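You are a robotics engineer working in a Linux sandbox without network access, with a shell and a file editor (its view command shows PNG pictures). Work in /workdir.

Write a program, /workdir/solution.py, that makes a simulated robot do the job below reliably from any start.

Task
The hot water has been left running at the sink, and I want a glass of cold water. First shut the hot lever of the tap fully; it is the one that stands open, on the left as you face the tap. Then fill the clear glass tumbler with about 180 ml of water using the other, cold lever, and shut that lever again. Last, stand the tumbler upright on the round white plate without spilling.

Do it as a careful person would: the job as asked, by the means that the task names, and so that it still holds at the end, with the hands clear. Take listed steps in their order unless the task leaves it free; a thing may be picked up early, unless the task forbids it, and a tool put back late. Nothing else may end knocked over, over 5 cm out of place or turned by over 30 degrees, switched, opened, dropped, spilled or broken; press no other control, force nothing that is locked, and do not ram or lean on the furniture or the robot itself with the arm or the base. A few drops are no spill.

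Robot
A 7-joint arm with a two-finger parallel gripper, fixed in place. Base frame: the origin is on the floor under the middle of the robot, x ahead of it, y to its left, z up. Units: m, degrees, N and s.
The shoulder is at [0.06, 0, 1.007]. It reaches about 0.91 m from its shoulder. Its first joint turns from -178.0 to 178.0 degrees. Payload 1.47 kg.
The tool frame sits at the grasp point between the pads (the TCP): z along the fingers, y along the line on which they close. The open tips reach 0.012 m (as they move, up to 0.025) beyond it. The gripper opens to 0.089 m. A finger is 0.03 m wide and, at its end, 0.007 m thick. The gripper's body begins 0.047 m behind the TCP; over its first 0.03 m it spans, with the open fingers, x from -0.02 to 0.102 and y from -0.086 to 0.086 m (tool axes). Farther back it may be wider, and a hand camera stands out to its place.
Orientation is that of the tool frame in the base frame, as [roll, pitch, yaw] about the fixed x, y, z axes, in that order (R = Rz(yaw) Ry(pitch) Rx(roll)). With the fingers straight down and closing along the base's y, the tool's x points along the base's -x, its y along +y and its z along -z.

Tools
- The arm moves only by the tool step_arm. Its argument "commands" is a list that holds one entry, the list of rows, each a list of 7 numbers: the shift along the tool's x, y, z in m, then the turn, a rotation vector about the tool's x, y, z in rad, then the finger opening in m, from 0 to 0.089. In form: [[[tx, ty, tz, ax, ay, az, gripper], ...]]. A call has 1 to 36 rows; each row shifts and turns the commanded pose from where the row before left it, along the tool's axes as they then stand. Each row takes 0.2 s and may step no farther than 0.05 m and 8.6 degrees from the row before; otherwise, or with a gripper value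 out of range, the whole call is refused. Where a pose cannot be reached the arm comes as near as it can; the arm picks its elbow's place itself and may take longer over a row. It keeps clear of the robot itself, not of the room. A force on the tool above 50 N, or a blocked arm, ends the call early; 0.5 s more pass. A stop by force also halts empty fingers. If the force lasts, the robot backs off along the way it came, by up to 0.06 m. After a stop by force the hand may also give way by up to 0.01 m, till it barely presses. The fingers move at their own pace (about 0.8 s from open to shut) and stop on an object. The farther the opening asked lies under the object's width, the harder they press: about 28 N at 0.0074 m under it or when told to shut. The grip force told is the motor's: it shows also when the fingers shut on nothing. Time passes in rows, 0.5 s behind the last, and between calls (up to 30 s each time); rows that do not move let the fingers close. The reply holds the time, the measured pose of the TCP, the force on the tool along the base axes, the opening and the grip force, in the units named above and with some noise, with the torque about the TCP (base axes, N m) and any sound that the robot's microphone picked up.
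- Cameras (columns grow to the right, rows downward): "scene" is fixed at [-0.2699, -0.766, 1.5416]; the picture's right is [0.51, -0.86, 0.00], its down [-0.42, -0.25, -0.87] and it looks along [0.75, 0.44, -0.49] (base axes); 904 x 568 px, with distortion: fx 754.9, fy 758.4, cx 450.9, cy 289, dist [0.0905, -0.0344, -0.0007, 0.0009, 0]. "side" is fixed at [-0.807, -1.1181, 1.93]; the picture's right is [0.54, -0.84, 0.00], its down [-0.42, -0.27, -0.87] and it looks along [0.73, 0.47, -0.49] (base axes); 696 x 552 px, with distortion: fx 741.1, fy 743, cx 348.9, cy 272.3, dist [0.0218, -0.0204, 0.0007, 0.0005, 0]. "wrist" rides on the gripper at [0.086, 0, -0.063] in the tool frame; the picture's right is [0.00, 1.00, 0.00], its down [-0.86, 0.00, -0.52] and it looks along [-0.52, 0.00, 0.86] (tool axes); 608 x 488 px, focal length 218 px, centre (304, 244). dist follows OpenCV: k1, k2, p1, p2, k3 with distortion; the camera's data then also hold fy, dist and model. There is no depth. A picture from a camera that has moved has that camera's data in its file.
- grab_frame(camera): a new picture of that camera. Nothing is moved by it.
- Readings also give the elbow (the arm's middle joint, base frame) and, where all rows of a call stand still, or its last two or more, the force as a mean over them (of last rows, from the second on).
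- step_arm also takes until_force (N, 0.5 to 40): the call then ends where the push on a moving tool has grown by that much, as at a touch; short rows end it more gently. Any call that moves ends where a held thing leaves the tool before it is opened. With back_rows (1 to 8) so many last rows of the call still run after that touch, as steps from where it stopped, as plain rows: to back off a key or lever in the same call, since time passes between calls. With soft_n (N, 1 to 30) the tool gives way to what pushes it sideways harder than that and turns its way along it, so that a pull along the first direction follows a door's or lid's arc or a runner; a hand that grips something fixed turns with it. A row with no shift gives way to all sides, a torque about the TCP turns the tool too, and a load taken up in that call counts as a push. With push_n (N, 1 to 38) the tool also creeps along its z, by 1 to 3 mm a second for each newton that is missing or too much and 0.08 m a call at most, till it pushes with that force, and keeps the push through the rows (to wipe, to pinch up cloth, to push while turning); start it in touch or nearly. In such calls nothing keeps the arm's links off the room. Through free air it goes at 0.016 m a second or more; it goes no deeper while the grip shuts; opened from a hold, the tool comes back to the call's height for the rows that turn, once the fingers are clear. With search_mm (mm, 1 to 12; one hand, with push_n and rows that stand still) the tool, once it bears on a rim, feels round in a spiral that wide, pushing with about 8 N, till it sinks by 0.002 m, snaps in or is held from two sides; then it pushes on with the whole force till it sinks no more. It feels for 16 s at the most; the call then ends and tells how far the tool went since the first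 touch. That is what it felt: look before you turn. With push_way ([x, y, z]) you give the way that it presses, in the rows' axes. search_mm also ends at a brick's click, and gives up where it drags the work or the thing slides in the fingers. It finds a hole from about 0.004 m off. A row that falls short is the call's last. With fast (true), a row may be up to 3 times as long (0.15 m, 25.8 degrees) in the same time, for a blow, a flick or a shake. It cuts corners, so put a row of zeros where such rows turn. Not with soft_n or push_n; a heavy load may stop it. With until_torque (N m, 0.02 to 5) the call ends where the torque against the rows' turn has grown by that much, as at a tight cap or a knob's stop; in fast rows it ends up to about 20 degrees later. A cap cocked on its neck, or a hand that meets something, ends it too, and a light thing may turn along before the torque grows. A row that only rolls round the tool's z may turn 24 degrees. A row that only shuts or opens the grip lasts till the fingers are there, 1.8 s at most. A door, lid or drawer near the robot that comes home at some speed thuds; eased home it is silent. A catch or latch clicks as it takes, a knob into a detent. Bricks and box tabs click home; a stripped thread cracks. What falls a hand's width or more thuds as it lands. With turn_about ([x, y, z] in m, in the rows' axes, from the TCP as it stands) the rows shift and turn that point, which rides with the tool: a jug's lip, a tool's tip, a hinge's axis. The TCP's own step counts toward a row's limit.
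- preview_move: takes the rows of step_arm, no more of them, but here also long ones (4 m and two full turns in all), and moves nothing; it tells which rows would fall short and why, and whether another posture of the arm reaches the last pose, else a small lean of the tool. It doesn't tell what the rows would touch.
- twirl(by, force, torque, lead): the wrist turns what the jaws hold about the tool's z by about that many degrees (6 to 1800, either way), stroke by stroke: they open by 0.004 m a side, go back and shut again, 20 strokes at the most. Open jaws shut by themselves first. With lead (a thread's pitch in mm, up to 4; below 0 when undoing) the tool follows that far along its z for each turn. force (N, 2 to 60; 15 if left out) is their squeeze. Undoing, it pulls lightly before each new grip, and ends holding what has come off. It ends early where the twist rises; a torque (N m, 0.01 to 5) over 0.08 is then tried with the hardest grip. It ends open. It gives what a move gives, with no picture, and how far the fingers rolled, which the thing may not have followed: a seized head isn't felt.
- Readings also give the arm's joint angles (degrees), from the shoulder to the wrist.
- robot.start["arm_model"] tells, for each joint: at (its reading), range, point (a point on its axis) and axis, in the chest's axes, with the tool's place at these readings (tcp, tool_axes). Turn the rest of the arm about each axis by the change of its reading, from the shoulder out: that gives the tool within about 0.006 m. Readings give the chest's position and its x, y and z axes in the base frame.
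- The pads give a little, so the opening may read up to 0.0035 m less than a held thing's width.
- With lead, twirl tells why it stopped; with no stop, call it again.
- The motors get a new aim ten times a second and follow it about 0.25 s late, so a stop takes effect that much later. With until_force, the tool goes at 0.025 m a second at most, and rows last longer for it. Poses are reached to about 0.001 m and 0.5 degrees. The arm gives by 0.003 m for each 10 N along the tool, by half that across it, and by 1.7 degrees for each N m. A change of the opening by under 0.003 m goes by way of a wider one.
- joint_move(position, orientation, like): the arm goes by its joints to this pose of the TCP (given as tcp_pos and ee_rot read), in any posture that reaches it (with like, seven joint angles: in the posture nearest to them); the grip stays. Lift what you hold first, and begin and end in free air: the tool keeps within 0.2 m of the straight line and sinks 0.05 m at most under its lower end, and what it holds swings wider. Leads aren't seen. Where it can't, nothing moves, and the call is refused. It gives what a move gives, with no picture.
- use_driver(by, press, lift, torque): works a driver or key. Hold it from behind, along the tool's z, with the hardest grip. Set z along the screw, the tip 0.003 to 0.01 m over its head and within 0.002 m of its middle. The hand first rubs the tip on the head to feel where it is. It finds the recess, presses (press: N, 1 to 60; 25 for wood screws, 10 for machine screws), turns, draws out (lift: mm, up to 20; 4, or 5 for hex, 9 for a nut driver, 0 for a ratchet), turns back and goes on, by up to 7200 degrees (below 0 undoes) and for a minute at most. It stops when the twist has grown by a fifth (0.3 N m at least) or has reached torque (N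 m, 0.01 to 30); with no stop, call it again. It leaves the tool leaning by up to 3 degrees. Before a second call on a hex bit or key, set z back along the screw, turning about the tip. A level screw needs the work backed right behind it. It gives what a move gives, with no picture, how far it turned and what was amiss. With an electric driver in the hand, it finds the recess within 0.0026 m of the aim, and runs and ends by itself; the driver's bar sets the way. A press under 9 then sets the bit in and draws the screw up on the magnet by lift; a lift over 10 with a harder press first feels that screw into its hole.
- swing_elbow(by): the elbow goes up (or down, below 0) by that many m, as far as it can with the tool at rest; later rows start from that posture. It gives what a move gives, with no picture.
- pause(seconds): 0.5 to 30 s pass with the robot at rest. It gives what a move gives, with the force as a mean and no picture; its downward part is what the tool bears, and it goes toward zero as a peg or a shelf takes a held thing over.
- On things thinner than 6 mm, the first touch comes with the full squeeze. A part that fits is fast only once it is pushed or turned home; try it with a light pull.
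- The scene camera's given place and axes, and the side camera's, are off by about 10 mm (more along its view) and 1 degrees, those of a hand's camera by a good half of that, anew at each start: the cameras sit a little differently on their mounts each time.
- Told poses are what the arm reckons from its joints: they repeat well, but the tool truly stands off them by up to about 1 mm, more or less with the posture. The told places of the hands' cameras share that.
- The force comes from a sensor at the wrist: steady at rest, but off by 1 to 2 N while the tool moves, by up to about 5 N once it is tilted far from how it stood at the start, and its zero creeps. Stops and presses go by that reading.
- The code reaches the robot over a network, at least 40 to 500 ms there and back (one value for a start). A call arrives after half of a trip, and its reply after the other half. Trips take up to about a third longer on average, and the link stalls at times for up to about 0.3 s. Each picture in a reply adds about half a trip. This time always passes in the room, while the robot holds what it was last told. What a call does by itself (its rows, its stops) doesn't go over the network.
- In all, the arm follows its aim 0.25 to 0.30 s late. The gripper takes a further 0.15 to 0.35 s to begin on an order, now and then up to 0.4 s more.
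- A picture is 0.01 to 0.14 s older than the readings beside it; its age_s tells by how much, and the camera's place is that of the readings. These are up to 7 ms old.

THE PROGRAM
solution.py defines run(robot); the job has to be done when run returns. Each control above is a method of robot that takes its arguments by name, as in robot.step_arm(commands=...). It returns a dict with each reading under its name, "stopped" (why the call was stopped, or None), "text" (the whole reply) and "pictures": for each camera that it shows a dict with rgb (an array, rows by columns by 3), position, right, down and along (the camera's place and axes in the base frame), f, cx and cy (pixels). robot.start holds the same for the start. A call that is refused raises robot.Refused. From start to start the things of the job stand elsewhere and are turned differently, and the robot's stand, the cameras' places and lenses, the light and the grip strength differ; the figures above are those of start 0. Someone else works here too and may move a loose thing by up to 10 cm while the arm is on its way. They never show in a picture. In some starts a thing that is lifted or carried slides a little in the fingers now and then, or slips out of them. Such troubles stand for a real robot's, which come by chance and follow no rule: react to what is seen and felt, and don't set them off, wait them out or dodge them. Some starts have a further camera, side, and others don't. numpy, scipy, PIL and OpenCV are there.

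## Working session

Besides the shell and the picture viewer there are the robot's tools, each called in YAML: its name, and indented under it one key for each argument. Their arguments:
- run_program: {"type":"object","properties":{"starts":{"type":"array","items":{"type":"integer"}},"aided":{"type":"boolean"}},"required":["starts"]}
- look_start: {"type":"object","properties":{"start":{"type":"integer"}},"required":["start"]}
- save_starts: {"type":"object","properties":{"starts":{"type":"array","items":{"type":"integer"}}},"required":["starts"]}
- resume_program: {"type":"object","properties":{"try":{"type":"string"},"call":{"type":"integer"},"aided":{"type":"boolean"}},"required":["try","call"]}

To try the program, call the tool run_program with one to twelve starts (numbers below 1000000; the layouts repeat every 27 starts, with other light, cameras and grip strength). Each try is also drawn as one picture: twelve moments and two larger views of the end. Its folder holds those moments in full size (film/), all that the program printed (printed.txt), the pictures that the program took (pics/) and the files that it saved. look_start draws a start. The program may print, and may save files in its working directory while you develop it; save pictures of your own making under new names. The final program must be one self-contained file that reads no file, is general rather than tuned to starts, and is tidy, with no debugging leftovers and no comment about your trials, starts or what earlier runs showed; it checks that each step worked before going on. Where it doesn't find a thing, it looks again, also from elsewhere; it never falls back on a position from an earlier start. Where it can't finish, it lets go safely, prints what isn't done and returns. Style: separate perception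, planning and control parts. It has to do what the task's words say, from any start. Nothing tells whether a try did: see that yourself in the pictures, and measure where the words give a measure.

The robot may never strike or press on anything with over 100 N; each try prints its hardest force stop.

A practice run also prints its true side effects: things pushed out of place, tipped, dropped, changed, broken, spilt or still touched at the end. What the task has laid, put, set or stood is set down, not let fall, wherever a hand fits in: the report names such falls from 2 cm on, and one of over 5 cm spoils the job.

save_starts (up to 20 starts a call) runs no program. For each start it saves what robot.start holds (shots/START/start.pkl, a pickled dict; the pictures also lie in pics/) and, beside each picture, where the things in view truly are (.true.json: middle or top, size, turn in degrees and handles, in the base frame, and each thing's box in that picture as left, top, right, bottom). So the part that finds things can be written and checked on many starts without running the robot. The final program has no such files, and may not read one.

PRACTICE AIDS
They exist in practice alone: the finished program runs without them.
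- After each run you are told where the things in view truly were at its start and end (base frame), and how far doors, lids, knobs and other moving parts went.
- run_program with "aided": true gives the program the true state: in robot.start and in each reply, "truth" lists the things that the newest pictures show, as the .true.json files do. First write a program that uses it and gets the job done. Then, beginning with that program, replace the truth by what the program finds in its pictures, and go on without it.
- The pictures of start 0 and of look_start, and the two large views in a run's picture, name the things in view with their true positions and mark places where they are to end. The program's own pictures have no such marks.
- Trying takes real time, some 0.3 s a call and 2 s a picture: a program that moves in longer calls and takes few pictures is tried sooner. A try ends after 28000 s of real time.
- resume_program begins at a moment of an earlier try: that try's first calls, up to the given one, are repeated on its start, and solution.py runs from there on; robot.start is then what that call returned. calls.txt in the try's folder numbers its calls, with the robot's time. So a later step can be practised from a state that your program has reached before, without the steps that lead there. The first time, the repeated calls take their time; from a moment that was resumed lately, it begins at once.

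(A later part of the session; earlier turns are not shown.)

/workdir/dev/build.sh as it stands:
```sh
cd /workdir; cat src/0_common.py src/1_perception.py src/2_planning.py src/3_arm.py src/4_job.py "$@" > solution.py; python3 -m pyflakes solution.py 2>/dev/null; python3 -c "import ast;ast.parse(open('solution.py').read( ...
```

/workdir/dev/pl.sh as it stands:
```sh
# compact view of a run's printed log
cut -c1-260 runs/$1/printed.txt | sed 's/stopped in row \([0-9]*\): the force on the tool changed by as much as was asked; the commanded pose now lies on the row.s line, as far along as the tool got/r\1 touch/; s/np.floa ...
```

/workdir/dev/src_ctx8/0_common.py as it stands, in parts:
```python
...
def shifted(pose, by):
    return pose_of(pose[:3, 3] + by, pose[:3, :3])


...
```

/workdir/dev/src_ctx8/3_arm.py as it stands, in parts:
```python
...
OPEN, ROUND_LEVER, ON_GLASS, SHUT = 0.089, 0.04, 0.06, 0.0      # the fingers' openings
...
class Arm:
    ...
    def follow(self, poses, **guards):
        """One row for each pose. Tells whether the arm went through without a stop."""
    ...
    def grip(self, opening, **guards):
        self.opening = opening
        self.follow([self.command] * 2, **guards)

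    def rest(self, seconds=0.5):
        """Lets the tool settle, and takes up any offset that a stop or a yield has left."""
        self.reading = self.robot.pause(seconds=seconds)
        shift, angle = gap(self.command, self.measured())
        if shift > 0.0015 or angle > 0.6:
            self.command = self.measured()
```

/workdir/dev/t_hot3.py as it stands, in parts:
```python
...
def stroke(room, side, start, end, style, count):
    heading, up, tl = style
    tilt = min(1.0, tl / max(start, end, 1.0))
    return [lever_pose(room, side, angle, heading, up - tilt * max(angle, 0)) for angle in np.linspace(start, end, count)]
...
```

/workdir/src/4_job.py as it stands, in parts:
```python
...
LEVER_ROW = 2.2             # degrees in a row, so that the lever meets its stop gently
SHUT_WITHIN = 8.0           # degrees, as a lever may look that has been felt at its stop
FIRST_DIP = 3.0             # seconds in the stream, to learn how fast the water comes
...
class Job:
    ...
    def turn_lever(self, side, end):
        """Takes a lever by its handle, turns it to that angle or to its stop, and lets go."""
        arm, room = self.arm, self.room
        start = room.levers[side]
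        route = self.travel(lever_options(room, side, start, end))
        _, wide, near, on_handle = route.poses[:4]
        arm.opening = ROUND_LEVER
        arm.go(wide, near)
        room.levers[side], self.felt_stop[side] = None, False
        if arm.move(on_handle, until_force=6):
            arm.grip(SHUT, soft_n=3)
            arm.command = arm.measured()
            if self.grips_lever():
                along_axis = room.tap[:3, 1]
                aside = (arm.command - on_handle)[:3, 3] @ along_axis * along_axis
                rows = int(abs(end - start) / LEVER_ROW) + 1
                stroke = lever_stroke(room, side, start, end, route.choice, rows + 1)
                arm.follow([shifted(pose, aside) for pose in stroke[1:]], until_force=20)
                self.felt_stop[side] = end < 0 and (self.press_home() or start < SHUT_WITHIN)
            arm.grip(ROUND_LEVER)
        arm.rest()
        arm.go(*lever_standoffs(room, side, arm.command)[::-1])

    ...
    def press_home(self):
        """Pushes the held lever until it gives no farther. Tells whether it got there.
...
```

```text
start 280: the program ran to its end; ended at 302 s after 157 calls; force stops 0; side effects: none; picture: runs/021_start280/film.png
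truly, at the start (base frame, m): hot tap middle [0.819, 0.023, 0.977], turned to 60.0 degrees (shut 0.0, open 85.0); tumbler middle [0.49, 0.39, 0.96], turned 0.0 degrees; plate top [0.726, 0.51, 0.92], turned -173.0 degrees; twin lever tap spout middle [0.752, -0.041, 1.141], turned to 0.0 degrees (shut 0.0, open 60.0)
truly, at the end (base frame, m): hot tap middle [0.837, 0.023, 0.987], turned to 0.0 degrees (shut 0.0, open 85.0); tumbler middle [0.725, 0.51, 0.966], turned -35.0 degrees; plate top [0.726, 0.51, 0.92], turned -173.0 degrees; side plate middle [0.726, 0.51, 0.924], turned -173.0 degrees; table lamp middle [0.545, 0.755, 1.049], turned 0.0 degrees; lamp switch middle [0.545, 0.722, 0.945], slid to -0.0 (shut 0.0, open 0.003); left sink stopper middle [0.831, 0.175, 0.93], turned -90.0 degrees
truly, parts that move: hot tap turns from 0 (shut) to 85 (open) degrees: 60 at the start, 0 to 60 on the way, 0 at the end; twin lever tap spout turns from 0 (shut) to 60 (open) degrees: 0 at the start, 0 to 0 on the way, -0 at the end; cold tap turns from 0 (shut) to 85 (open) degrees: 0 at the start, 0 to 25.3 on the way, 0 at the end; lamp switch slides from 0 (shut) to 3 (open) mm: -0 at the start, -0 to -0 on the way, -0 at the end
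got [-1.1, -1.6, 1.6] [-53  57  64  76 -24  24 -25]
    stopped 232.4 stopped in row 6: the force on the tool changed by as much as was asked; the commanded pose now lies on the row's line, as far along as the tool got [-0.4, -0.9, 1.3] [-53  57  64  76 -24  25 -25]
    press_home (array([ 0.0024, -0.0723,  1.0313]), 0.0129)
    jump (True, array([-108,    6,  136,   95,   -9,   76,   19]), array([-101,    8,  130,   95,  -11,   76,   20]))
    reach ((0.02, 8), 0.47, False)
26_read_lever 249.3 [-109    8  145  117  -75   48   92] [('hot ', 0.0, None), ('tumb', [0.488, 0.39, 0.96], 0), ('cold', 0.0, None)]
    find_plate [0.7259 0.5102 0.914 ]
    find_lever 1.0
The glass holds about 179 ml.
    reach ((np.float64(27.358226668846193), -30), 1.43, False)
27_close_in 260.0 [-101   26  151  145 -117   32  118] [('hot ', 0.0, None), ('tumb', [0.488, 0.39, 0.96], 0)]
    find_plate [0.7255 0.5099 0.914 ]
    find_glass [0.4889 0.3911 0.914 ]
28_close_in 262.5 [ -96   12  145  144 -134   34  140] [('hot ', 0.0, None), ('tumb', [0.488, 0.39, 0.96], 0)]
    find_plate [0.7257 0.5098 0.914 ]
    find_glass [0.4893 0.3913 0.914 ]
29_close_in 267.0 [ -94   -2  139  130 -140   26  150] [('hot ', 0.0, None), ('tumb', [0.488, 0.39, 0.96], 0)]
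    find_plate [0.7264 0.5103 0.914 ]
30_check_hold 271.0 [ -94    0  139  130 -138   25  147] [('hot ', 0.0, None), ('tumb', [0.487, 0.39, 0.972], 0)]
    find_plate [0.7265 0.5103 0.914 ]
    check_hold (0.0007, 0.0784, 0.1)
31_check_hold 276.8 [-101  -21  139  109 -125   16  146] [('hot ', 0.0, None), ('tumb', [0.571, 0.433, 0.973], 0)]
    find_plate [0.7265 0.5102 0.914 ]
    check_hold (0.0005, 0.0784, 0.1)
32_check_hold 283.3 [-109  -37  139   88  -88   12  118] [('hot ', 0.0, None), ('tumb', [0.654, 0.475, 0.992], 0)]
    find_plate [0.7269 0.5103 0.914 ]
    check_hold (0.0008, 0.0784, 0.2)
33_check_hold 288.6 [-122  -52  151   64  -62   21   93] [('hot ', 0.0, None), ('tumb', [0.724, 0.51, 0.992], 0)]
    find_plate None
    check_hold (0.0006, 0.0784, 0.6)
    stopped 293.3 stopped in row 18: the force on the tool changed by as much as was asked; the commanded pose now lies on the row's line, as far along as the tool got [0.3, -0.8, -1.5] [-121  -54  148   64  -62   19   97]
    lower -0.0003
34_see_it_stand 300.2 [-107  -36  142   84  -68   23   99] [('hot ', 0.0, None), ('tumb', [0.725, 0.51, 0.966], 0)]
    find_plate [0.7262 0.5104 0.914 ]
    find_glass [0.726  0.5107 0.92  ]
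Done.
cpu 25.381460956999998 time 302.1

start 282: the program ran to its end; ended at 361 s after 157 calls; force stops 0; side effects: none; picture: runs/021_start282/film.png
truly, at the start (base frame, m): hot tap middle [0.819, 0.023, 0.977], turned to 60.0 degrees (shut 0.0, open 85.0); tumbler middle [0.49, 0.39, 0.96], turned 0.0 degrees; plate top [0.712, 0.427, 0.92], turned 93.0 degrees; side plate middle [0.712, 0.427, 0.924], turned 93.0 degrees
truly, at the end (base frame, m): hot tap middle [0.837, 0.023, 0.987], turned to -0.0 degrees (shut 0.0, open 85.0); tumbler middle [0.713, 0.427, 0.966], turned -39.0 degrees; plate top [0.712, 0.427, 0.92], turned 93.0 degrees; side plate middle [0.712, 0.427, 0.924], turned 93.0 degrees; left sink stopper middle [0.831, 0.237, 0.93], turned -90.0 degrees; table lamp middle [0.545, 0.755, 1.049], turned 0.0 degrees; lamp switch middle [0.545, 0.722, 0.945], slid to -0.0 (shut 0.0, open 0.003)
truly, parts that move: hot tap turns from 0 (shut) to 85 (open) degrees: 60 at the start, -0 to 60 on the way, -0 at the end; twin lever tap spout turns from 0 (shut) to 60 (open) degrees: 0 at the start, 0 to 0 on the way, -0 at the end; cold tap turns from 0 (shut) to 85 (open) degrees: 0 at the start, 0 to 24.7 on the way, -0 at the end; lamp switch slides from 0 (shut) to 3 (open) mm: -0 at the start, -0 to -0 on the way, -0 at the end
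s the tool got [-0.5, 0.9, 0.0] [-52  58  64  74 -24  25 -24]
    stopped 276.5 stopped in row 5: the force on the tool changed by as much as was asked; the commanded pose now lies on the row's line, as far along as the tool got [-1.0, 1.2, -0.4] [-52  58  64  74 -24  25 -24]
    press_home (array([ 0.0074, -0.0704,  1.0334]), 0.0129)
    jump (True, array([-108,    6,  136,   95,   -9,   76,   19]), array([-101,    7,  130,   94,  -10,   76,   20]))
    reach ((0.02, 8), 0.47, False)
26_read_lever 296.2 [-110    8  145  117  -75   48   92] [('hot ', -0.0, None), ('tumb', [0.491, 0.391, 0.96], 0), ('cold', -0.0, None)]
    find_plate [0.712  0.4272 0.914 ]
    find_lever 1.0
The glass holds about 178 ml.
    reach ((np.float64(27.137072229532798), -30), 1.37, False)
27_close_in 309.8 [-101   25  151  145 -118   32  119] [('hot ', -0.0, None), ('tumb', [0.491, 0.391, 0.96], 0)]
    find_plate [0.7118 0.4272 0.914 ]
    find_glass [0.4909 0.3911 0.914 ]
28_close_in 313.7 [ -96   12  146  144 -135   34  141] [('hot ', -0.0, None), ('tumb', [0.491, 0.391, 0.96], 0)]
    find_plate [0.7125 0.4276 0.914 ]
    find_glass [0.491  0.3915 0.914 ]
29_close_in 319.5 [ -95   -2  140  130 -141   26  151] [('hot ', -0.0, None), ('tumb', [0.491, 0.391, 0.96], 0)]
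    find_plate [0.7115 0.4274 0.914 ]
30_check_hold 325.1 [ -94    0  139  130 -138   25  148] [('hot ', -0.0, None), ('tumb', [0.491, 0.391, 0.971], 0)]
    find_plate [0.7113 0.4273 0.914 ]
    check_hold (0.0007, 0.0783, 0.4)
31_check_hold 332.5 [-101  -18  137  110 -120   17  140] [('hot ', -0.0, None), ('tumb', [0.585, 0.406, 0.992], 0)]
    find_plate [0.7125 0.4274 0.914 ]
    check_hold (0.0002, 0.0783, 0.3)
32_check_hold 339.4 [-110  -34  138   92  -89   15  120] [('hot ', -0.0, None), ('tumb', [0.675, 0.422, 0.991], 0)]
    find_plate None
    check_hold (0.0005, 0.0783, 0.3)
33_check_hold 344.2 [-117  -40  144   83  -77   18  110] [('hot ', -0.0, None), ('tumb', [0.713, 0.427, 0.992], 0)]
    find_plate None
    check_hold (0.0001, 0.0783, 0.5)
    stopped 349.7 stopped in row 18: the force on the tool changed by as much as was asked; the commanded pose now lies on the row's line, as far along as the tool got [0.3, 0.4, -2.4] [-116  -43  141   83  -79   17  115]
    lower 0.0004
34_see_it_stand 358.4 [-102  -25  138   99  -81   26  110] [('hot ', -0.0, None), ('tumb', [0.713, 0.427, 0.966], 0)]
    find_plate [0.7117 0.4269 0.914 ]
    find_glass [0.7138 0.4277 0.92  ]
Done.
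cpu 28.57568029 time 360.9

start 285: the program ran to its end; ended at 324 s after 160 calls; force stops 0; side effects: none; picture: runs/021_start285/film.png
truly, at the start (base frame, m): hot tap middle [0.819, 0.073, 0.977], turned to 60.0 degrees (shut 0.0, open 85.0); tumbler middle [0.49, 0.44, 0.96], turned 0.0 degrees; plate top [0.667, 0.443, 0.92], turned 11.0 degrees
truly, at the end (base frame, m): hot tap middle [0.837, 0.073, 0.987], turned to -0.0 degrees (shut 0.0, open 85.0); tumbler middle [0.671, 0.443, 0.966], turned 21.0 degrees; plate top [0.667, 0.443, 0.92], turned 11.0 degrees; side plate middle [0.667, 0.443, 0.924], turned 11.0 degrees; table lamp middle [0.545, 0.805, 1.049], turned 0.0 degrees; lamp switch middle [0.545, 0.772, 0.945], slid to -0.0 (shut 0.0, open 0.003); left sink stopper middle [0.831, 0.18, 0.93], turned -90.0 degrees
truly, parts that move: hot tap turns from 0 (shut) to 85 (open) degrees: 60 at the start, -0 to 60 on the way, -0 at the end; twin lever tap spout turns from 0 (shut) to 60 (open) degrees: 0 at the start, 0 to 0 on the way, -0 at the end; cold tap turns from 0 (shut) to 85 (open) degrees: 0 at the start, 0 to 18.4 on the way, 0 at the end; lamp switch slides from 0 (shut) to 3 (open) mm: -0 at the start, -0 to -0 on the way, -0 at the end
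.914 ]
    reach ((20, 34, 0), 1.27, False)
    stopped 250.2 stopped in row 13: the force on the tool changed by as much as was asked; the commanded pose now lies on the row's line, as far along as the tool got [-4.3, 0.9, 0.9] [ 126  -66 -103   77  -55   28   -3]
    stopped 251.9 stopped in row 5: the force on the tool changed by as much as was asked; the commanded pose now lies on the row's line, as far along as the tool got [-4.1, 0.6, 1.4] [ 126  -66 -103   77  -55   28   -3]
    press_home (array([ 0.0028, -0.0703,  1.0337]), 0.0128)
    reach ((0.02, 8), 0.61, False)
27_read_lever 269.5 [ 64  -1 -26 110 -69  48  92] [('hot ', -0.0, None), ('tumb', [0.471, 0.44, 0.96], 0), ('cold', 0.0, None)]
    find_plate None
    find_lever 1.0
The glass holds about 180 ml.
    reach ((np.float64(1.9514104039891933), -30), 0.58, False)
28_close_in 282.6 [ 72   0   1 124 -82  64 119] [('hot ', -0.0, None), ('tumb', [0.471, 0.44, 0.96], 0)]
    find_plate [0.6676 0.442  0.914 ]
    find_glass [0.4718 0.4396 0.914 ]
29_close_in 285.5 [ 70   8   0 125 -89  61 129] [('hot ', -0.0, None), ('tumb', [0.471, 0.44, 0.96], 0)]
    find_plate [0.6677 0.4418 0.914 ]
    find_glass [0.4713 0.4394 0.914 ]
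30_close_in 290.2 [ 70  12  -8 119 -93  54 128] [('hot ', -0.0, None), ('tumb', [0.471, 0.44, 0.96], 0)]
    find_plate [0.6673 0.442  0.914 ]
31_check_hold 294.8 [ 70  11  -8 119 -92  54 126] [('hot ', -0.0, None), ('tumb', [0.471, 0.44, 0.971], 0)]
    find_plate [0.6675 0.4421 0.914 ]
    check_hold (0.0018, 0.0788, 1.1)
32_check_hold 301.2 [ 61  18 -11 108 -95  41 121] [('hot ', -0.0, None), ('tumb', [0.566, 0.442, 0.992], 0)]
    find_plate [0.6697 0.4419 0.914 ]
    check_hold (0.0018, 0.0788, 0.9)
33_check_hold 307.1 [ 53  29 -13  93 -96  30 117] [('hot ', -0.0, None), ('tumb', [0.655, 0.442, 0.991], 0)]
    find_plate None
    check_hold (0.0014, 0.0788, 0.8)
34_check_hold 310.0 [ 51  31 -13  90 -95  29 116] [('hot ', -0.0, None), ('tumb', [0.67, 0.443, 0.992], 0)]
    find_plate None
    check_hold (0.0019, 0.0788, 0.9)
    stopped 314.6 stopped in row 17: the force on the tool changed by as much as was asked; the commanded pose now lies on the row's line, as far along as the tool got [0.2, -1.6, -2.2] [ 52  33 -13  90 -98  29 120]
    lower -0.0017
35_see_it_stand 321.8 [ 57  15 -11 104 -93  37 113] [('hot ', -0.0, None), ('tumb', [0.671, 0.443, 0.966], 0)]
    find_plate [0.6672 0.4418 0.914 ]
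    find_glass [0.6722 0.442  0.92  ]
Done.
cpu 28.691418621 time 323.8

start 287: the program ran to its end; ended at 315 s after 158 calls; force stops 0; side effects: none; picture: runs/021_start287/film.png
truly, at the start (base frame, m): hot tap middle [0.634, 0.525, 0.977], turned to 60.0 degrees (shut 0.0, open 85.0); tumbler middle [0.142, 0.552, 0.96], turned 45.0 degrees; plate top [0.318, 0.752, 0.92], turned -1.0 degrees
truly, at the end (base frame, m): hot tap middle [0.647, 0.537, 0.987], turned to 0.0 degrees (shut 0.0, open 85.0); tumbler middle [0.317, 0.751, 0.966], turned 5.0 degrees; plate top [0.318, 0.752, 0.92], turned -1.0 degrees; side plate middle [0.318, 0.752, 0.924], turned -1.0 degrees; left sink stopper middle [0.551, 0.624, 0.93], turned -45.0 degrees; twin lever tap spout middle [0.632, 0.432, 1.141], turned to 0.0 degrees (shut 0.0, open 60.0)
truly, parts that move: hot tap turns from 0 (shut) to 85 (open) degrees: 60 at the start, 0 to 60 on the way, 0 at the end; twin lever tap spout turns from 0 (shut) to 60 (open) degrees: 0 at the start, 0 to 0 on the way, 0 at the end; cold tap turns from 0 (shut) to 85 (open) degrees: 0 at the start, 0 to 23.2 on the way, -0 at the end; lamp switch slides from 0 (shut) to 3 (open) mm: -0 at the start, -0 to -0 on the way, -0 at the end
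 15: the force on the tool changed by as much as was asked; the commanded pose now lies on the row's line, as far along as the tool got [-0.1, -0.8, 0.4] [ 12  51  28  57  29  36 -55]
    stopped 239.6 stopped in row 5: the force on the tool changed by as much as was asked; the commanded pose now lies on the row's line, as far along as the tool got [-4.2, -1.6, 0.6] [ 12  52  28  56  29  37 -55]
    press_home (array([ 0.0085, -0.0704,  1.0326]), 0.014)
    jump (True, array([32, -6, 28, 96,  2, 75,  5]), array([30, -6, 30, 96,  2, 75,  4]))
    reach ((0.0, -8), 1.52, True)
26_read_lever 257.2 [  6 -16  64 117 -54  45  89] [('hot ', 0.0, None), ('tumb', [0.14, 0.552, 0.96], 0), ('cold', -0.0, None)]
    find_plate [0.3172 0.7529 0.914 ]
    find_lever -1.0
The glass holds about 180 ml.
    reach ((np.float64(96.72247422821494), 30), 0.74, False)
27_close_in 270.7 [  44    7    5  115   71   82 -121] [('hot ', 0.0, None), ('tumb', [0.14, 0.552, 0.96], 0)]
    find_plate None
    find_glass [0.1386 0.5511 0.914 ]
28_close_in 273.6 [  45   13    7  119   74   76 -130] [('hot ', 0.0, None), ('tumb', [0.14, 0.552, 0.96], 0)]
    find_plate None
    find_glass [0.1386 0.5512 0.914 ]
29_close_in 278.4 [  50   14   11  118   78   69 -128] [('hot ', 0.0, None), ('tumb', [0.14, 0.552, 0.96], 0)]
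    find_plate None
30_check_hold 282.8 [  50   12   11  118   78   69 -127] [('hot ', 0.0, None), ('tumb', [0.139, 0.551, 0.971], 0)]
    find_plate None
    check_hold (0.0011, 0.0781, 1.2)
31_check_hold 289.0 [  54   20    9  108   85   57 -122] [('hot ', 0.0, None), ('tumb', [0.201, 0.622, 0.971], 0)]
    find_plate None
    check_hold (0.0011, 0.0781, 0.9)
32_check_hold 295.3 [  57   28    9   94   89   43 -114] [('hot ', 0.0, None), ('tumb', [0.264, 0.693, 0.991], 1)]
    find_plate [0.3164 0.7514 0.914 ]
    check_hold (0.0006, 0.0781, 0.6)
33_check_hold 300.7 [  61   38    8   78   90   30 -108] [('hot ', 0.0, None), ('tumb', [0.316, 0.751, 0.991], 0)]
    find_plate None
    check_hold (0.0009, 0.0781, 0.9)
    stopped 305.6 stopped in row 18: the force on the tool changed by as much as was asked; the commanded pose now lies on the row's line, as far along as the tool got [1.0, -1.0, -2.9] [  60   40    9   79   93   29 -113]
    lower -0.0003
34_see_it_stand 312.6 [  53   22   10   95   90   35 -109] [('hot ', 0.0, None), ('tumb', [0.317, 0.751, 0.966], 0)]
    find_plate [0.3168 0.7509 0.914 ]
    find_glass [0.3154 0.752  0.92  ]
Done.
cpu 27.8302015 time 314.6

start 288: the program ran to its end; ended at 469 s after 221 calls; force stops 0; side effects: none; picture: runs/021_start288/film.png
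truly, at the start (base frame, m): hot tap middle [0.525, -0.563, 0.977], turned to 60.0 degrees (shut 0.0, open 85.0); tumbler middle [0.552, -0.07, 0.96], turned -45.0 degrees; plate top [0.916, -0.216, 0.92], turned -38.0 degrees
truly, at the end (base frame, m): hot tap middle [0.537, -0.576, 0.987], turned to -0.0 degrees (shut 0.0, open 85.0); tumbler middle [0.921, -0.215, 0.966], turned -102.0 degrees; plate top [0.916, -0.216, 0.92], turned -38.0 degrees; side plate middle [0.916, -0.216, 0.924], turned -38.0 degrees; table lamp middle [0.848, 0.149, 1.049], turned -45.0 degrees; lamp switch middle [0.825, 0.125, 0.945], slid to -0.0 (shut 0.0, open 0.003); left sink stopper middle [0.62, -0.484, 0.93], turned -135.0 degrees; bread maker warm key middle [1.165, 0.058, 1.21], slid to -0.0 (shut 0.0, open 0.002)
truly, parts that move: hot tap turns from 0 (shut) to 85 (open) degrees: 60 at the start, -0 to 60 on the way, -0 at the end; twin lever tap spout turns from 0 (shut) to 60 (open) degrees: 0 at the start, 0 to 0 on the way, 0 at the end; cold tap turns from 0 (shut) to 85 (open) degrees: 0 at the start, 0 to 23.1 on the way, -0 at the end; lamp switch slides from 0 (shut) to 3 (open) mm: -0 at the start, -0 to -0 on the way, -0 at the end; bread maker warm key slides from 0 (shut) to 2 (open) mm: -0 at the start, -0 to -0 on the way, -0 at the end
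17   31  -37]
    press_home (array([ 0.0005, -0.0725,  1.0319]), 0.0127)
    reach ((-0.02, 0), 0.67, False)
38_read_lever 390.4 [-40 -26  19 134 -60  39  87] [('hot ', -0.0, None), ('tumb', [0.554, -0.072, 0.96], 0)]
    find_plate [ 0.9168 -0.2152  0.914 ]
    find_lever -0.5
The glass holds about 179 ml.
    reach ((np.float64(81.94694006984336), 15), 1.74, False)
39_close_in 405.6 [ 36 -54 -64 147  30  30 -90] [('hot ', -0.0, None), ('tumb', [0.554, -0.072, 0.96], 0)]
    find_plate [ 0.9127 -0.2135  0.914 ]
    find_glass [ 0.553  -0.0697  0.914 ]
40_close_in 409.2 [  48  -57  -77  150   31   19 -100] [('hot ', -0.0, None), ('tumb', [0.554, -0.072, 0.96], 0)]
    find_plate [ 0.9121 -0.2133  0.914 ]
    find_glass [ 0.553  -0.0695  0.914 ]
41_close_in 414.8 [  63  -57  -80  146   34    9 -100] [('hot ', -0.0, None), ('tumb', [0.554, -0.072, 0.96], 0)]
    find_plate [ 0.9118 -0.2138  0.914 ]
42_check_hold 420.0 [ 62 -56 -78 146  34  10 -98] [('hot ', -0.0, None), ('tumb', [0.553, -0.07, 0.972], 0)]
    find_plate [ 0.9129 -0.2132  0.914 ]
    check_hold (-0.0, 0.0769, 1.2)
43_check_hold 426.7 [ 81 -56 -88 132  34   0 -96] [('hot ', -0.0, None), ('tumb', [0.642, -0.105, 0.973], 0)]
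    find_plate [ 0.9152 -0.2138  0.914 ]
    check_hold (-0.0003, 0.0769, 0.9)
44_check_hold 433.5 [100 -56 -98 114  34  -7 -92] [('hot ', -0.0, None), ('tumb', [0.731, -0.14, 0.972], 0)]
    find_plate [ 0.9162 -0.2141  0.914 ]
    check_hold (-0.0005, 0.0769, 1.2)
45_check_hold 440.5 [ 121  -53 -114   92   34   -6  -83] [('hot ', -0.0, None), ('tumb', [0.817, -0.174, 0.993], 0)]
    find_plate [ 0.9192 -0.2145  0.914 ]
    check_hold (-0.0003, 0.0769, 1.2)
46_check_hold 447.4 [ 150  -59 -145   58   36    2  -68] [('hot ', -0.0, None), ('tumb', [0.906, -0.209, 0.993], 1)]
    find_plate None
    check_hold (-0.0004, 0.0769, 1.7)
47_check_hold 451.2 [ 155  -63 -153   49   34    6  -60] [('hot ', -0.0, None), ('tumb', [0.921, -0.215, 0.993], 0)]
    find_plate None
    check_hold (-0.0007, 0.0769, 1.4)
    stopped 456.6 stopped in row 18: the force on the tool changed by as much as was asked; the commanded pose now lies on the row's line, as far along as the tool got [0.8, -0.1, -1.3] [ 154  -65 -149   49   33    3  -64]
    lower 0.0001
48_see_it_stand 465.9 [ 133  -45 -131   82   37   -5  -70] [('hot ', -0.0, None), ('tumb', [0.921, -0.215, 0.966], 0)]
    find_plate [ 0.916  -0.2141  0.914 ]
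    find_glass [ 0.922  -0.2128  0.92  ]
Done.
cpu 35.493699412000005 time 468.7

start 291: the program ran to its end; ended at 517 s after 256 calls; force stops 0; side effects: none; picture: runs/021_start291/film.png
truly, at the start (base frame, m): hot tap middle [0.528, 0.631, 0.977], turned to 60.0 degrees (shut 0.0, open 85.0); tumbler middle [0.035, 0.658, 0.96], turned 45.0 degrees; plate top [0.209, 0.82, 0.92], turned -116.0 degrees
truly, at the end (base frame, m): hot tap middle [0.541, 0.643, 0.987], turned to 0.0 degrees (shut 0.0, open 85.0); tumbler middle [0.21, 0.821, 0.966], turned 3.0 degrees; plate top [0.209, 0.82, 0.92], turned -116.0 degrees; side plate middle [0.209, 0.82, 0.924], turned -116.0 degrees; lamp switch middle [-0.16, 0.931, 0.945], slid to -0.0 (shut 0.0, open 0.003); table lamp middle [-0.184, 0.955, 1.049], turned 45.0 degrees; twin lever tap spout middle [0.526, 0.538, 1.141], turned to 0.0 degrees (shut 0.0, open 60.0); left sink stopper middle [0.518, 0.657, 0.93], turned -45.0 degrees
truly, parts that move: hot tap turns from 0 (shut) to 85 (open) degrees: 60 at the start, -0 to 60 on the way, 0 at the end; twin lever tap spout turns from 0 (shut) to 60 (open) degrees: 0 at the start, 0 to 0 on the way, 0 at the end; cold tap turns from 0 (shut) to 85 (open) degrees: 0 at the start, 0 to 22 on the way, 0.3 at the end; lamp switch slides from 0 (shut) to 3 (open) mm: -0 at the start, -0 to -0 on the way, -0 at the end
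b', [0.034, 0.658, 0.972], 0)]
    find_plate [0.2095 0.8201 0.914 ]
    check_hold (-0.0002, 0.0785, 0.2)
    stopped 452.5 stopped in row 2: the force on the tool changed by as much as was asked; the commanded pose now lies on the row's line, as far along as the tool got [0.1, -1.4, 1.0] [  88   14    5  112 -134   23  141]
42_check_hold 453.7 [  88   14    5  112 -134   23  141] [('hot ', 0.0, None), ('tumb', [0.041, 0.666, 0.96], 0)]
    find_plate [0.2094 0.8196 0.914 ]
    check_hold (0.0134, 0.0788, 0.3)
    stopped 456.1 stopped in row 5: the force on the tool changed by as much as was asked; the commanded pose now lies on the row's line, as far along as the tool got [0.7, -1.3, 2.1] [  88   14    6  112 -134   23  141]
    lower -0.0008
    reach ((np.float64(31.68456879584693), -30), 0.71, False)
43_close_in 472.2 [  84   -5   10  127 -122   20  130] [('hot ', 0.0, None), ('tumb', [0.041, 0.666, 0.96], 0)]
    find_plate [0.209  0.8198 0.914 ]
    find_glass [0.0405 0.6662 0.914 ]
44_close_in 475.2 [  84    6   12  126 -136   28  145] [('hot ', 0.0, None), ('tumb', [0.041, 0.666, 0.96], 0)]
    find_plate [0.2099 0.8202 0.914 ]
    find_glass [0.0408 0.6661 0.914 ]
45_close_in 481.0 [  87   16    7  112 -136   24  142] [('hot ', 0.0, None), ('tumb', [0.041, 0.666, 0.96], 0)]
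    find_plate [0.2094 0.8198 0.914 ]
46_check_hold 485.7 [  87   15    7  112 -134   23  140] [('hot ', 0.0, None), ('tumb', [0.04, 0.666, 0.972], 0)]
    find_plate [0.2092 0.8197 0.914 ]
    check_hold (0.0003, 0.0781, 0.2)
47_check_hold 492.2 [  87   24    1   97 -115   24  124] [('hot ', 0.0, None), ('tumb', [0.11, 0.729, 0.993], 0)]
    find_plate [0.2097 0.82   0.914 ]
    check_hold (0.0004, 0.0781, 0.4)
48_check_hold 498.4 [ 84  39   2  77 -97  30 108] [('hot ', 0.0, None), ('tumb', [0.18, 0.792, 0.993], 0)]
    find_plate None
    check_hold (0.0003, 0.0781, 0.6)
49_check_hold 502.6 [ 82  48   4  64 -88  34  99] [('hot ', 0.0, None), ('tumb', [0.211, 0.82, 0.992], 0)]
    find_plate None
    check_hold (-0.0, 0.0781, 0.7)
    stopped 507.6 stopped in row 18: the force on the tool changed by as much as was asked; the commanded pose now lies on the row's line, as far along as the tool got [0.9, -1.6, -2.5] [ 83  49   2  65 -91  33 103]
    lower 0.0002
50_see_it_stand 515.1 [ 87  30   3  84 -89  38 103] [('hot ', 0.0, None), ('tumb', [0.21, 0.821, 0.966], 0)]
    find_plate [0.209  0.8199 0.914 ]
    find_glass [0.21   0.8211 0.92  ]
Done.
cpu 47.833403835 time 517.2
```

```bash
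cd /workdir; sh dev/pl.sh 021_start291 | grep -v "fit_sink\|find_plate" | cut -c1-130
```

```text
 find_sink (([0.574, 0.588]), 45.0, 1.76)
 reach ((-0.02, 8), 0.32, False)
1_survey 7.8 [ 63 -34 18 118 -6 58 25] 
 find_sink (([0.574, 0.588]), 45.0, 1.87)
 reach ((0.02, 8), 0.61, False)
2_survey 15.6 [ 67 7 21 102 -71 53 92] 
 reach ((0.02, -8), 0.19, False)
3_survey 24.0 [ 45 -35 -13 119 -5 55 -5] 
 reach ((-0.02, 8), 0.49, False)
4_survey 28.9 [ 96 -37 -68 125 22 26 -67] 
 find_swivel -1.0
 find_lever 60.0
 find_lever 1.0
 find_glass [0.0347 0.6574 0.914 ]
 reach ((30, 34, 12), 2.48, False)
 stopped 58.0 r5 touch [3.6, 2.3, -0.2] [ 56 60 17 36 -70 60 62]
 press_home (([0.0269, 0.0582, 1.034 ]), 0.0015)
 reach ((-0.02, 8), 0.73, False)
5_read_lever 72.8 [ 58 -12 -41 121 62 43 -91] 
 find_lever 0.0
 reach ((30, 34, 12), 1.04, False)
 stopped 90.3 r4 touch [2.8, 0.4, 0.3] [ 54 50 18 54 -71 57 74]
 stopped 91.9 r5 touch [-0.6, -4.9, 2.1] [ 54 50 18 54 -71 57 74]
 press_home (([0.0014, 0.0723, 1.0333]), 0.0127)
 reach ((-0.02, 8), 0.73, False)
6_read_lever 109.3 [ 56 -10 -40 119 63 45 -92] 
 find_lever 0.0
 reach ((30, 34, 0), 0.61, False)
 reach ((0.02, 0), 0.6, False)
7_read_lever 140.9 [ 56 14 40 95 -74 69 96] 
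 find_lever 21.5
 reach (((92.18811874604381), 30), 1.49, False)
8_close_in 153.2 [ 40 10 31 113 79 57 -115] 
 find_glass [0.0342 0.6567 0.914 ]
9_close_in 156.1 [ 43 19 32 114 83 50 -126] 
 find_glass [0.0344 0.6569 0.914 ]
10_close_in 160.8 [ 50 25 34 108 83 42 -124] 
11_check_hold 165.2 [ 49 24 35 108 83 43 -122] check_hold (-0.0007, 0.0785, 0.9)
12_check_hold 171.4 [ 41 12 33 120 93 45 -127] check_hold (-0.0009, 0.0785, 0.6)
13_check_hold 177.5 [ 35 3 29 129 99 47 -129] check_hold (-0.0005, 0.0785, 0.7)
14_check_hold 183.7 [ 29 -2 24 134 102 48 -130] check_hold (-0.001, 0.0785, 1.4)
15_check_hold 189.8 [ 24 -4 19 136 104 47 -130] check_hold (-0.0008, 0.0785, 1.1)
16_check_hold 196.0 [ 20 -3 14 135 106 45 -131] check_hold (-0.0003, 0.0781, 0.4)
 dip 3.0
17_check_hold 204.8 [ 20 -3 15 135 106 45 -131] check_hold (-0.0001, 0.0781, 0.5)
 water_volume 48.22227276026564
 dip 6.33
18_check_hold 216.4 [ 20 -3 15 135 106 45 -131] check_hold (0.0001, 0.0781, 0.6)
 water_volume 142.09711789752856
 dip 2.35
19_check_hold 224.8 [ 20 -3 15 135 106 45 -131] check_hold (-0.0003, 0.0781, 0.6)
 water_volume 182.60079182240653
20_check_hold 226.5 [ 20 -3 15 135 106 45 -131] check_hold (-0.0002, 0.0781, 0.6)
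21_check_hold 232.9 [ 24 -4 19 137 104 47 -130] check_hold (-0.0003, 0.0781, 0.4)
22_check_hold 239.2 [ 29 -2 24 135 103 48 -130] check_hold (0.001, 0.0768, 1.1)
23_check_hold 245.6 [ 34 3 30 129 100 47 -129] check_hold (0.0067, 0.0771, 3.0)
24_check_hold 253.0 [ 40 11 34 120 93 44 -126] check_hold (0.007, 0.0771, 2.6)
25_check_hold 257.1 [ 44 15 36 116 94 38 -126] check_hold (0.0067, 0.0771, 2.7)
 stopped 260.5 r10 touch [-1.2, -0.4, -1.1] [ 44 17 36 116 95 38 -128]
 lower 0.0012
 reach (((87.56261802528773), 45), 0.28, False)
26_close_in 274.6 [ 34 6 31 117 80 60 -117] 
 find_glass [0.085 0.6354 0.914 ]
27_close_in 277.5 [ 37 15 32 119 84 53 -127] 
 find_glass [0.0853 0.6355 0.914 ]
28_close_in 282.2 [ 43 21 35 112 86 45 -125] 
29_check_hold 287.1 [ 43 20 35 112 85 45 -123] check_hold (0.016, 0.0788, 1.4)
 stopped 289.4 r4 touch [-1.5, -1.5, -0.6] [ 43 19 35 112 85 45 -123]
 lower -0.0011
 reach (((87.68262145497333), 45), 0.71, False)
30_close_in 312.4 [ 34 6 31 118 81 60 -116] 
 find_glass [0.0848 0.6344 0.914 ]
31_close_in 315.4 [ 37 15 32 119 85 53 -127] 
 find_glass [0.0847 0.6343 0.914 ]
32_close_in 320.5 [ 43 21 35 113 86 44 -125] 
33_check_hold 325.0 [ 43 19 35 112 85 45 -123] check_hold (0.0013, 0.0768, 1.5)
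34_check_hold 329.7 [ 48 24 36 108 82 42 -121] check_hold (0.0012, 0.0768, 1.4)
 stopped 332.9 r9 touch [-1.5, -0.8, -1.3] [ 48 25 37 108 83 42 -123]
 lower 0.0002
35_see_it_stand 340.2 [ 37 10 34 113 79 56 -115] 
 find_glass [0.0333 0.6569 0.914 ]
 reach ((20, 34, 0), 0.72, False)
 press_home (([ 0.0271, -0.064 , 1.0326]), 0.0025)
 jump (True, ([ 9, -7, 45, 99, 0, 74, -1]), ([10, -7, 44, 99, 0, 74, -1]))
 jump (True, ([ 19, 22, 78, 78, -31, 84, 38]), ([ 20, 20, 75, 78, -29, 84, 37]))
 reach ((0.02, -8), 1.36, True)
36_read_lever 382.2 [ 52 24 53 87 -81 85 100] 
 find_lever -0.5
 jump (True, ([14, -8, 40, 99, -1, 73, 1]), ([15, -8, 40, 99, -1, 73, 1]))
 jump (True, ([ 8, -36, 7, 119, 26, 62, -35]), ([ 8, -36, 7, 119, 26, 62, -36]))
 reach ((20, 34, 12), 1.43, True)
 stopped 405.5 stopped in row 6: the held thing left the tool; the commanded pose is now the measured one [0.3, -0.1, 0.8] [ 34 45
 press_home (([ 0.0271, -0.0639, 1.032 ]), 0.0025)
 jump (True, ([14, -7, 42, 99, -3, 73, 2]), ([15, -7, 41, 99, -3, 73, 2]))
 jump (True, ([ 19, 22, 78, 78, -31, 84, 38]), ([ 19, 20, 76, 79, -29, 83, 37]))
 reach ((0.02, -8), 1.34, True)
37_read_lever 423.6 [ 52 24 53 87 -81 85 100] 
 find_lever 0.0
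The glass holds about 183 ml.
 jump (True, ([ 57, 4, 37, 101, -60, 49, 67]), ([ 58, 4, 37, 101, -60, 50, 67]))
 jump (True, ([ 94, -13, 0, 124, -91, 15, 97]), ([ 91, -12, 2, 124, -90, 15, 96]))
 reach (((32.31160983855166), -30), 1.65, True)
38_close_in 437.8 [ 91 -6 4 128 -122 20 131] 
 find_glass [0.0343 0.6581 0.914 ]
39_close_in 440.9 [ 91 4 6 127 -137 27 147] 
 find_glass [0.0343 0.6581 0.914 ]
40_close_in 445.9 [ 89 15 6 114 -137 24 144] 
41_check_hold 450.4 [ 88 14 6 114 -135 23 142] check_hold (-0.0002, 0.0785, 0.2)
 stopped 452.5 r2 touch [0.1, -1.4, 1.0] [ 88 14 5 112 -134 23 141]
42_check_hold 453.7 [ 88 14 5 112 -134 23 141] check_hold (0.0134, 0.0788, 0.3)
 stopped 456.1 r5 touch [0.7, -1.3, 2.1] [ 88 14 6 112 -134 23 141]
 lower -0.0008
 reach (((31.68456879584693), -30), 0.71, False)
43_close_in 472.2 [ 84 -5 10 127 -122 20 130] 
 find_glass [0.0405 0.6662 0.914 ]
44_close_in 475.2 [ 84 6 12 126 -136 28 145] 
 find_glass [0.0408 0.6661 0.914 ]
45_close_in 481.0 [ 87 16 7 112 -136 24 142] 
46_check_hold 485.7 [ 87 15 7 112 -134 23 140] check_hold (0.0003, 0.0781, 0.2)
47_check_hold 492.2 [ 87 24 1 97 -115 24 124] check_hold (0.0004, 0.0781, 0.4)
48_check_hold 498.4 [ 84 39 2 77 -97 30 108] check_hold (0.0003, 0.0781, 0.6)
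49_check_hold 502.6 [ 82 48 4 64 -88 34 99] check_hold (-0.0, 0.0781, 0.7)
 stopped 507.6 r18 touch [0.9, -1.6, -2.5] [ 83 49 2 65 -91 33 103]
 lower 0.0002
50_see_it_stand 515.1 [ 87 30 3 84 -89 38 103] 
 find_glass [0.21 0.8211 0.92 ]
Done.
cpu 47.833403835 time 517.2
```

```bash
cd /workdir; sh dev/pl.sh 021_start288 | grep -v "fit_sink\|find_plate" | cut -c1-130 | sed -n 20,110p; for r in runs/021*; do echo $r $(grep -c Trouble $r/printed.txt) $(grep "holds about" $r/printed.txt | cut -c23-) $(grep water_volume $r/printed.txt | awk '{printf "%.0f ",$2}'); done
```

```text
 jump (True, ([-85, -28, 5, 103, 22, 85, -37]), ([-81, -28, 3, 103, 20, 84, -35]))
 jump (True, ([-18, -33, -23, 104, -7, 86, -2]), ([-19, -32, -23, 104, -7, 86, -3]))
 jump (True, ([ 48, -37, -52, 104, -37, 86, 32]), ([ 45, -34, -52, 104, -34, 85, 30]))
 reach ((30, 34, 12), 2.87, True)
 stopped 67.3 r33 touch [-2.9, 4.5, 0.7] [ 96 -46 -118 83 -101 58 75]
 stopped 69.3 r6 touch [-3.0, 5.3, -0.2] [ 96 -46 -118 83 -100 58 75]
 press_home (([0.0081, 0.0686, 1.0331]), 0.0149)
 jump (True, ([ 15, -40, -52, 104, -26, 78, 2]), ([ 14, -39, -51, 104, -24, 77, 1]))
 jump (True, ([-25, -39, -49, 106, -9, 65, -30]), ([-25, -38, -49, 106, -9, 65, -31]))
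 reach ((-0.02, 0), 1.23, True)
5_read_lever 87.8 [ 10 -52 -82 110 -3 36 -57] 
 find_lever 1.0
 reach ((20, 34, 0), 0.79, False)
 reach ((-0.02, 0), 0.67, False)
6_read_lever 122.6 [-42 -28 21 135 -55 39 82] 
 find_lever 22.0
 reach (((96.86782957355338), 30), 1.58, False)
7_close_in 135.4 [ 43 -26 -79 127 51 65 -113] 
 find_glass [ 0.5505 -0.0679 0.914 ]
8_close_in 138.9 [ 58 -28 -93 132 53 56 -123] 
 find_glass [ 0.5506 -0.0682 0.914 ]
9_close_in 144.4 [ 68 -28 -93 132 59 49 -123] 
10_check_hold 150.4 [ 66 -27 -90 132 59 50 -121] check_hold (0.0014, 0.0784, 1.7)
 stopped 154.2 r7 touch [1.6, -0.4, 2.6] [ 50 -27 -80 137 63 47 -122]
11_check_hold 155.5 [ 50 -27 -80 137 63 47 -123] check_hold (0.0144, 0.0787, 1.4)
 stopped 157.8 r4 touch [0.8, -0.3, 1.0] [ 50 -27 -80 137 63 47 -123]
 lower -0.0015
 reach (((92.41838968662783), 30), 1.28, False)
12_close_in 171.9 [ 34 -29 -75 130 48 64 -112] 
 find_glass [ 0.5285 -0.1025 0.914 ]
13_close_in 175.4 [ 48 -28 -88 135 52 57 -122] 
 find_glass [ 0.5288 -0.1024 0.914 ]
14_close_in 180.8 [ 57 -28 -88 135 59 49 -123] 
15_check_hold 186.2 [ 54 -27 -85 134 59 51 -121] check_hold (0.0014, 0.0769, 1.5)
 stopped 189.4 r5 touch [0.4, -0.5, -0.1] [ 45 -28 -79 138 60 48 -121]
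16_check_hold 190.7 [ 45 -28 -79 138 60 48 -121] check_hold (0.012, 0.0781, 1.7)
 stopped 194.7 r2 touch [0.4, -0.8, 0.2] [ 40 -28 -73 137 59 49 -117]
17_check_hold 196.0 [ 40 -28 -74 137 59 49 -117] check_hold (0.0384, 0.0781, 0.8)
18_check_hold 201.6 [ 36 -29 -66 135 57 49 -111] check_hold (0.0383, 0.0781, 0.7)
 stopped 208.5 r27 touch [0.1, -0.4, -0.7] [ 42 -28 -74 137 60 48 -118]
 lower -0.0023
 reach (((90.52379024651776), 30), 1.29, False)
19_close_in 222.5 [ 30 -31 -74 131 46 63 -111] 
 find_glass [ 0.5216 -0.1158 0.914 ]
20_close_in 226.0 [ 44 -30 -87 136 51 56 -122] 
 find_glass [ 0.522 -0.116 0.914]
21_close_in 231.4 [ 54 -30 -86 136 58 48 -122] 
22_check_hold 237.0 [ 51 -29 -83 136 57 49 -120] check_hold (0.0013, 0.0772, 1.3)
23_check_hold 243.8 [ 27 -34 -71 144 59 40 -120] check_hold (0.0013, 0.0772, 0.7)
24_check_hold 250.6 [ 13 -39 -66 148 62 31 -119] check_hold (0.001, 0.0772, 0.4)
25_check_hold 257.4 [ 7 -41 -67 148 70 21 -123] check_hold (0.0012, 0.0772, 1.3)
26_check_hold 264.2 [ 11 -47 -72 142 85 6 -135] check_hold (0.001, 0.0772, 1.0)
27_check_hold 268.2 [ 12 -46 -73 139 94 4 -143] check_hold (0.0008, 0.0772, 0.8)
 dip 3.0
28_check_hold 277.9 [ 12 -46 -73 139 94 4 -143] check_hold (0.0012, 0.0772, 0.8)
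 water_volume 49.688999217144016
 dip 6.06
29_check_hold 290.4 [ 10 -42 -73 139 96 7 -144] check_hold (0.0011, 0.0772, 1.0)
 water_volume 148.17163137439255
 dip 1.89
30_check_hold 298.9 [ 10 -42 -73 139 96 8 -144] check_hold (0.001, 0.0772, 1.0)
 water_volume 178.76748850810208
31_check_hold 301.1 [ 10 -42 -73 139 96 8 -144] check_hold (0.001, 0.0772, 1.0)
32_check_hold 308.1 [ 8 -43 -65 148 82 12 -131] check_hold (0.001, 0.0772, 1.1)
33_check_hold 315.0 [ 10 -42 -61 152 77 18 -127] check_hold (0.001, 0.0772, 1.2)
34_check_hold 321.9 [ 19 -39 -60 151 77 23 -126] check_hold (0.0013, 0.0772, 0.6)
35_check_hold 328.6 [ 33 -32 -63 147 78 29 -127] check_hold (0.0012, 0.0772, 0.7)
36_check_hold 334.9 [ 50 -24 -71 140 79 37 -128] check_hold (0.0013, 0.0772, 1.0)
 stopped 338.5 r9 touch [0.7, 0.0, -2.9] [ 52 -23 -74 140 81 38 -130]
 lower -0.0008
37_see_it_stand 347.0 [ 22 -35 -54 144 57 44 -109] 
 find_glass [ 0.553 -0.0693 0.914 ]
 jump (True, ([-19, -44, -50, 105, -17, 67, -25]), ([-19, -43, -50, 106, -16, 66, -25]))
 reach ((20, 34, 0), 1.8, True)
 stopped 368.3 r15 touch [-2.4, 4.5, 1.8] [ 72 -58 -113 76 -16 30 -37]
 stopped 370.2 r5 touch [-2.2, 4.2, 1.8] [ 73 -58 -113 76 -17 31 -37]
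 press_home (([ 0.0005, -0.0725, 1.0319]), 0.0127)
 reach ((-0.02, 0), 0.67, False)
38_read_lever 390.4 [-40 -26 19 134 -60 39 87] 
 find_lever -0.5
The glass holds about 179 ml.
 reach (((81.94694006984336), 15), 1.74, False)
39_close_in 405.6 [ 36 -54 -64 147 30 30 -90] 
 find_glass [ 0.553 -0.0697 0.914 ]
40_close_in 409.2 [ 48 -57 -77 150 31 19 -100] 
 find_glass [ 0.553 -0.0695 0.914 ]
41_close_in 414.8 [ 63 -57 -80 146 34 9 -100] 
42_check_hold 420.0 [ 62 -56 -78 146 34 10 -98] check_hold (-0.0, 0.0769, 1.2)
43_check_hold 426.7 [ 81 -56 -88 132 34 0 -96] check_hold (-0.0003, 0.0769, 0.9)
44_check_hold 433.5 [100 -56 -98 114 34 -7 -92] check_hold (-0.0005, 0.0769, 1.2)
45_check_hold 440.5 [ 121 -53 -114 92 34 -6 -83] check_hold (-0.0003, 0.0769, 1.2)
runs/021_start239 0 182 ml. 57 155 182
runs/021_start270 0 179 ml. 52 154 179
runs/021_start272 0 180 ml. 51 151 180
runs/021_start274 0 181 ml. 55 148 181
runs/021_start276 0 179 ml. 45 138 179
runs/021_start278 0 181 ml. 55 147 181
runs/021_start280 0 179 ml. 55 153 179
runs/021_start282 0 178 ml. 54 153 178
runs/021_start285 0 180 ml. 42 115 151 180
runs/021_start287 0 180 ml. 50 148 180
runs/021_start288 0 179 ml. 50 148 179
runs/021_start291 0 183 ml. 48 142 183
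```

```bash
cd /workdir; python3 - <<'E'
p='src/4_job.py'; s=open(p).read()
old=s[s.index("                arm.follow([shifted(pose, aside)"):s.index("            arm.grip(ROUND_LEVER)\n        arm.rest()")]
new='''                free = arm.follow([shifted(pose, aside) for pose in stroke[1:]], until_force=20)
                if end < 0:
                    # Weak pads slide on at the stop; then a push on a shut-looking lever counts.
                    self.felt_stop[side] = (not free and self.press_home()) or start < SHUT_WITHIN
'''
s=s.replace(old,new)
s=s.replace("SHUT_WITHIN = 8.0 ","SHUT_WITHIN = 6.0 ")
open(p,'w').write(s)
E
grep -h -A2 "_read_lever" runs/01[4-8]*/printed.txt runs/021*/printed.txt | grep "find_lever" | awk '$2<10{print $2}' | sort -n | uniq -c | tr '\n' ';'; awk 'length>100' src/*; sh dev/build.sh dev/wrap.py; sed -n '/def turn_lever/,/def set_lever/p' src/4_job.py
```

```text
      1 -1.5;      5 -1.0;     22 -0.5;     15 0.0;     14 0.5;     19 1.0;      5 1.5;      2 2.5;    def turn_lever(self, side, end):
        """Takes a lever by its handle, turns it to that angle or to its stop, and lets go."""
        arm, room = self.arm, self.room
        start = room.levers[side]
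        route = self.travel(lever_options(room, side, start, end))
        _, wide, near, on_handle = route.poses[:4]
        arm.opening = ROUND_LEVER
        arm.go(wide, near)
        room.levers[side], self.felt_stop[side] = None, False
        if arm.move(on_handle, until_force=6):
            arm.grip(SHUT, soft_n=3)
            arm.command = arm.measured()
            if self.grips_lever():
                along_axis = room.tap[:3, 1]
                aside = (arm.command - on_handle)[:3, 3] @ along_axis * along_axis
                rows = int(abs(end - start) / LEVER_ROW) + 1
                stroke = lever_stroke(room, side, start, end, route.choice, rows + 1)
                free = arm.follow([shifted(pose, aside) for pose in stroke[1:]], until_force=20)
                if end < 0:
                    # Weak pads slide on at the stop; then a push on a shut-looking lever counts.
                    self.felt_stop[side] = (not free and self.press_home()) or start < SHUT_WITHIN
            arm.grip(ROUND_LEVER)
        arm.rest()
        arm.go(*lever_standoffs(room, side, arm.command)[::-1])

    def grips_lever(self):
        return ROD_RADII[0] < self.arm.width() < 3 * ROD_RADII[1]

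    def press_home(self):
        """Pushes the held lever until it gives no farther. Tells whether it got there.

        The hand yields after a stop by force, so it leans on the lever once more to let go.
        """
        arm, onward = self.arm, self.room.tap[:3, 0]
        for _ in range(4):
            if not self.grips_lever():
                break
            before = arm.measured()
            arm.move(shifted(arm.command, 0.008 * onward), speed=0.01, until_force=16)
            if (arm.measured() - before)[:3, 3] @ onward < 0.0005:
                arm.move(shifted(arm.command, 0.004 * onward), speed=0.01)
                return True
        return False

    def set_lever(self, side, end, will_do):
```

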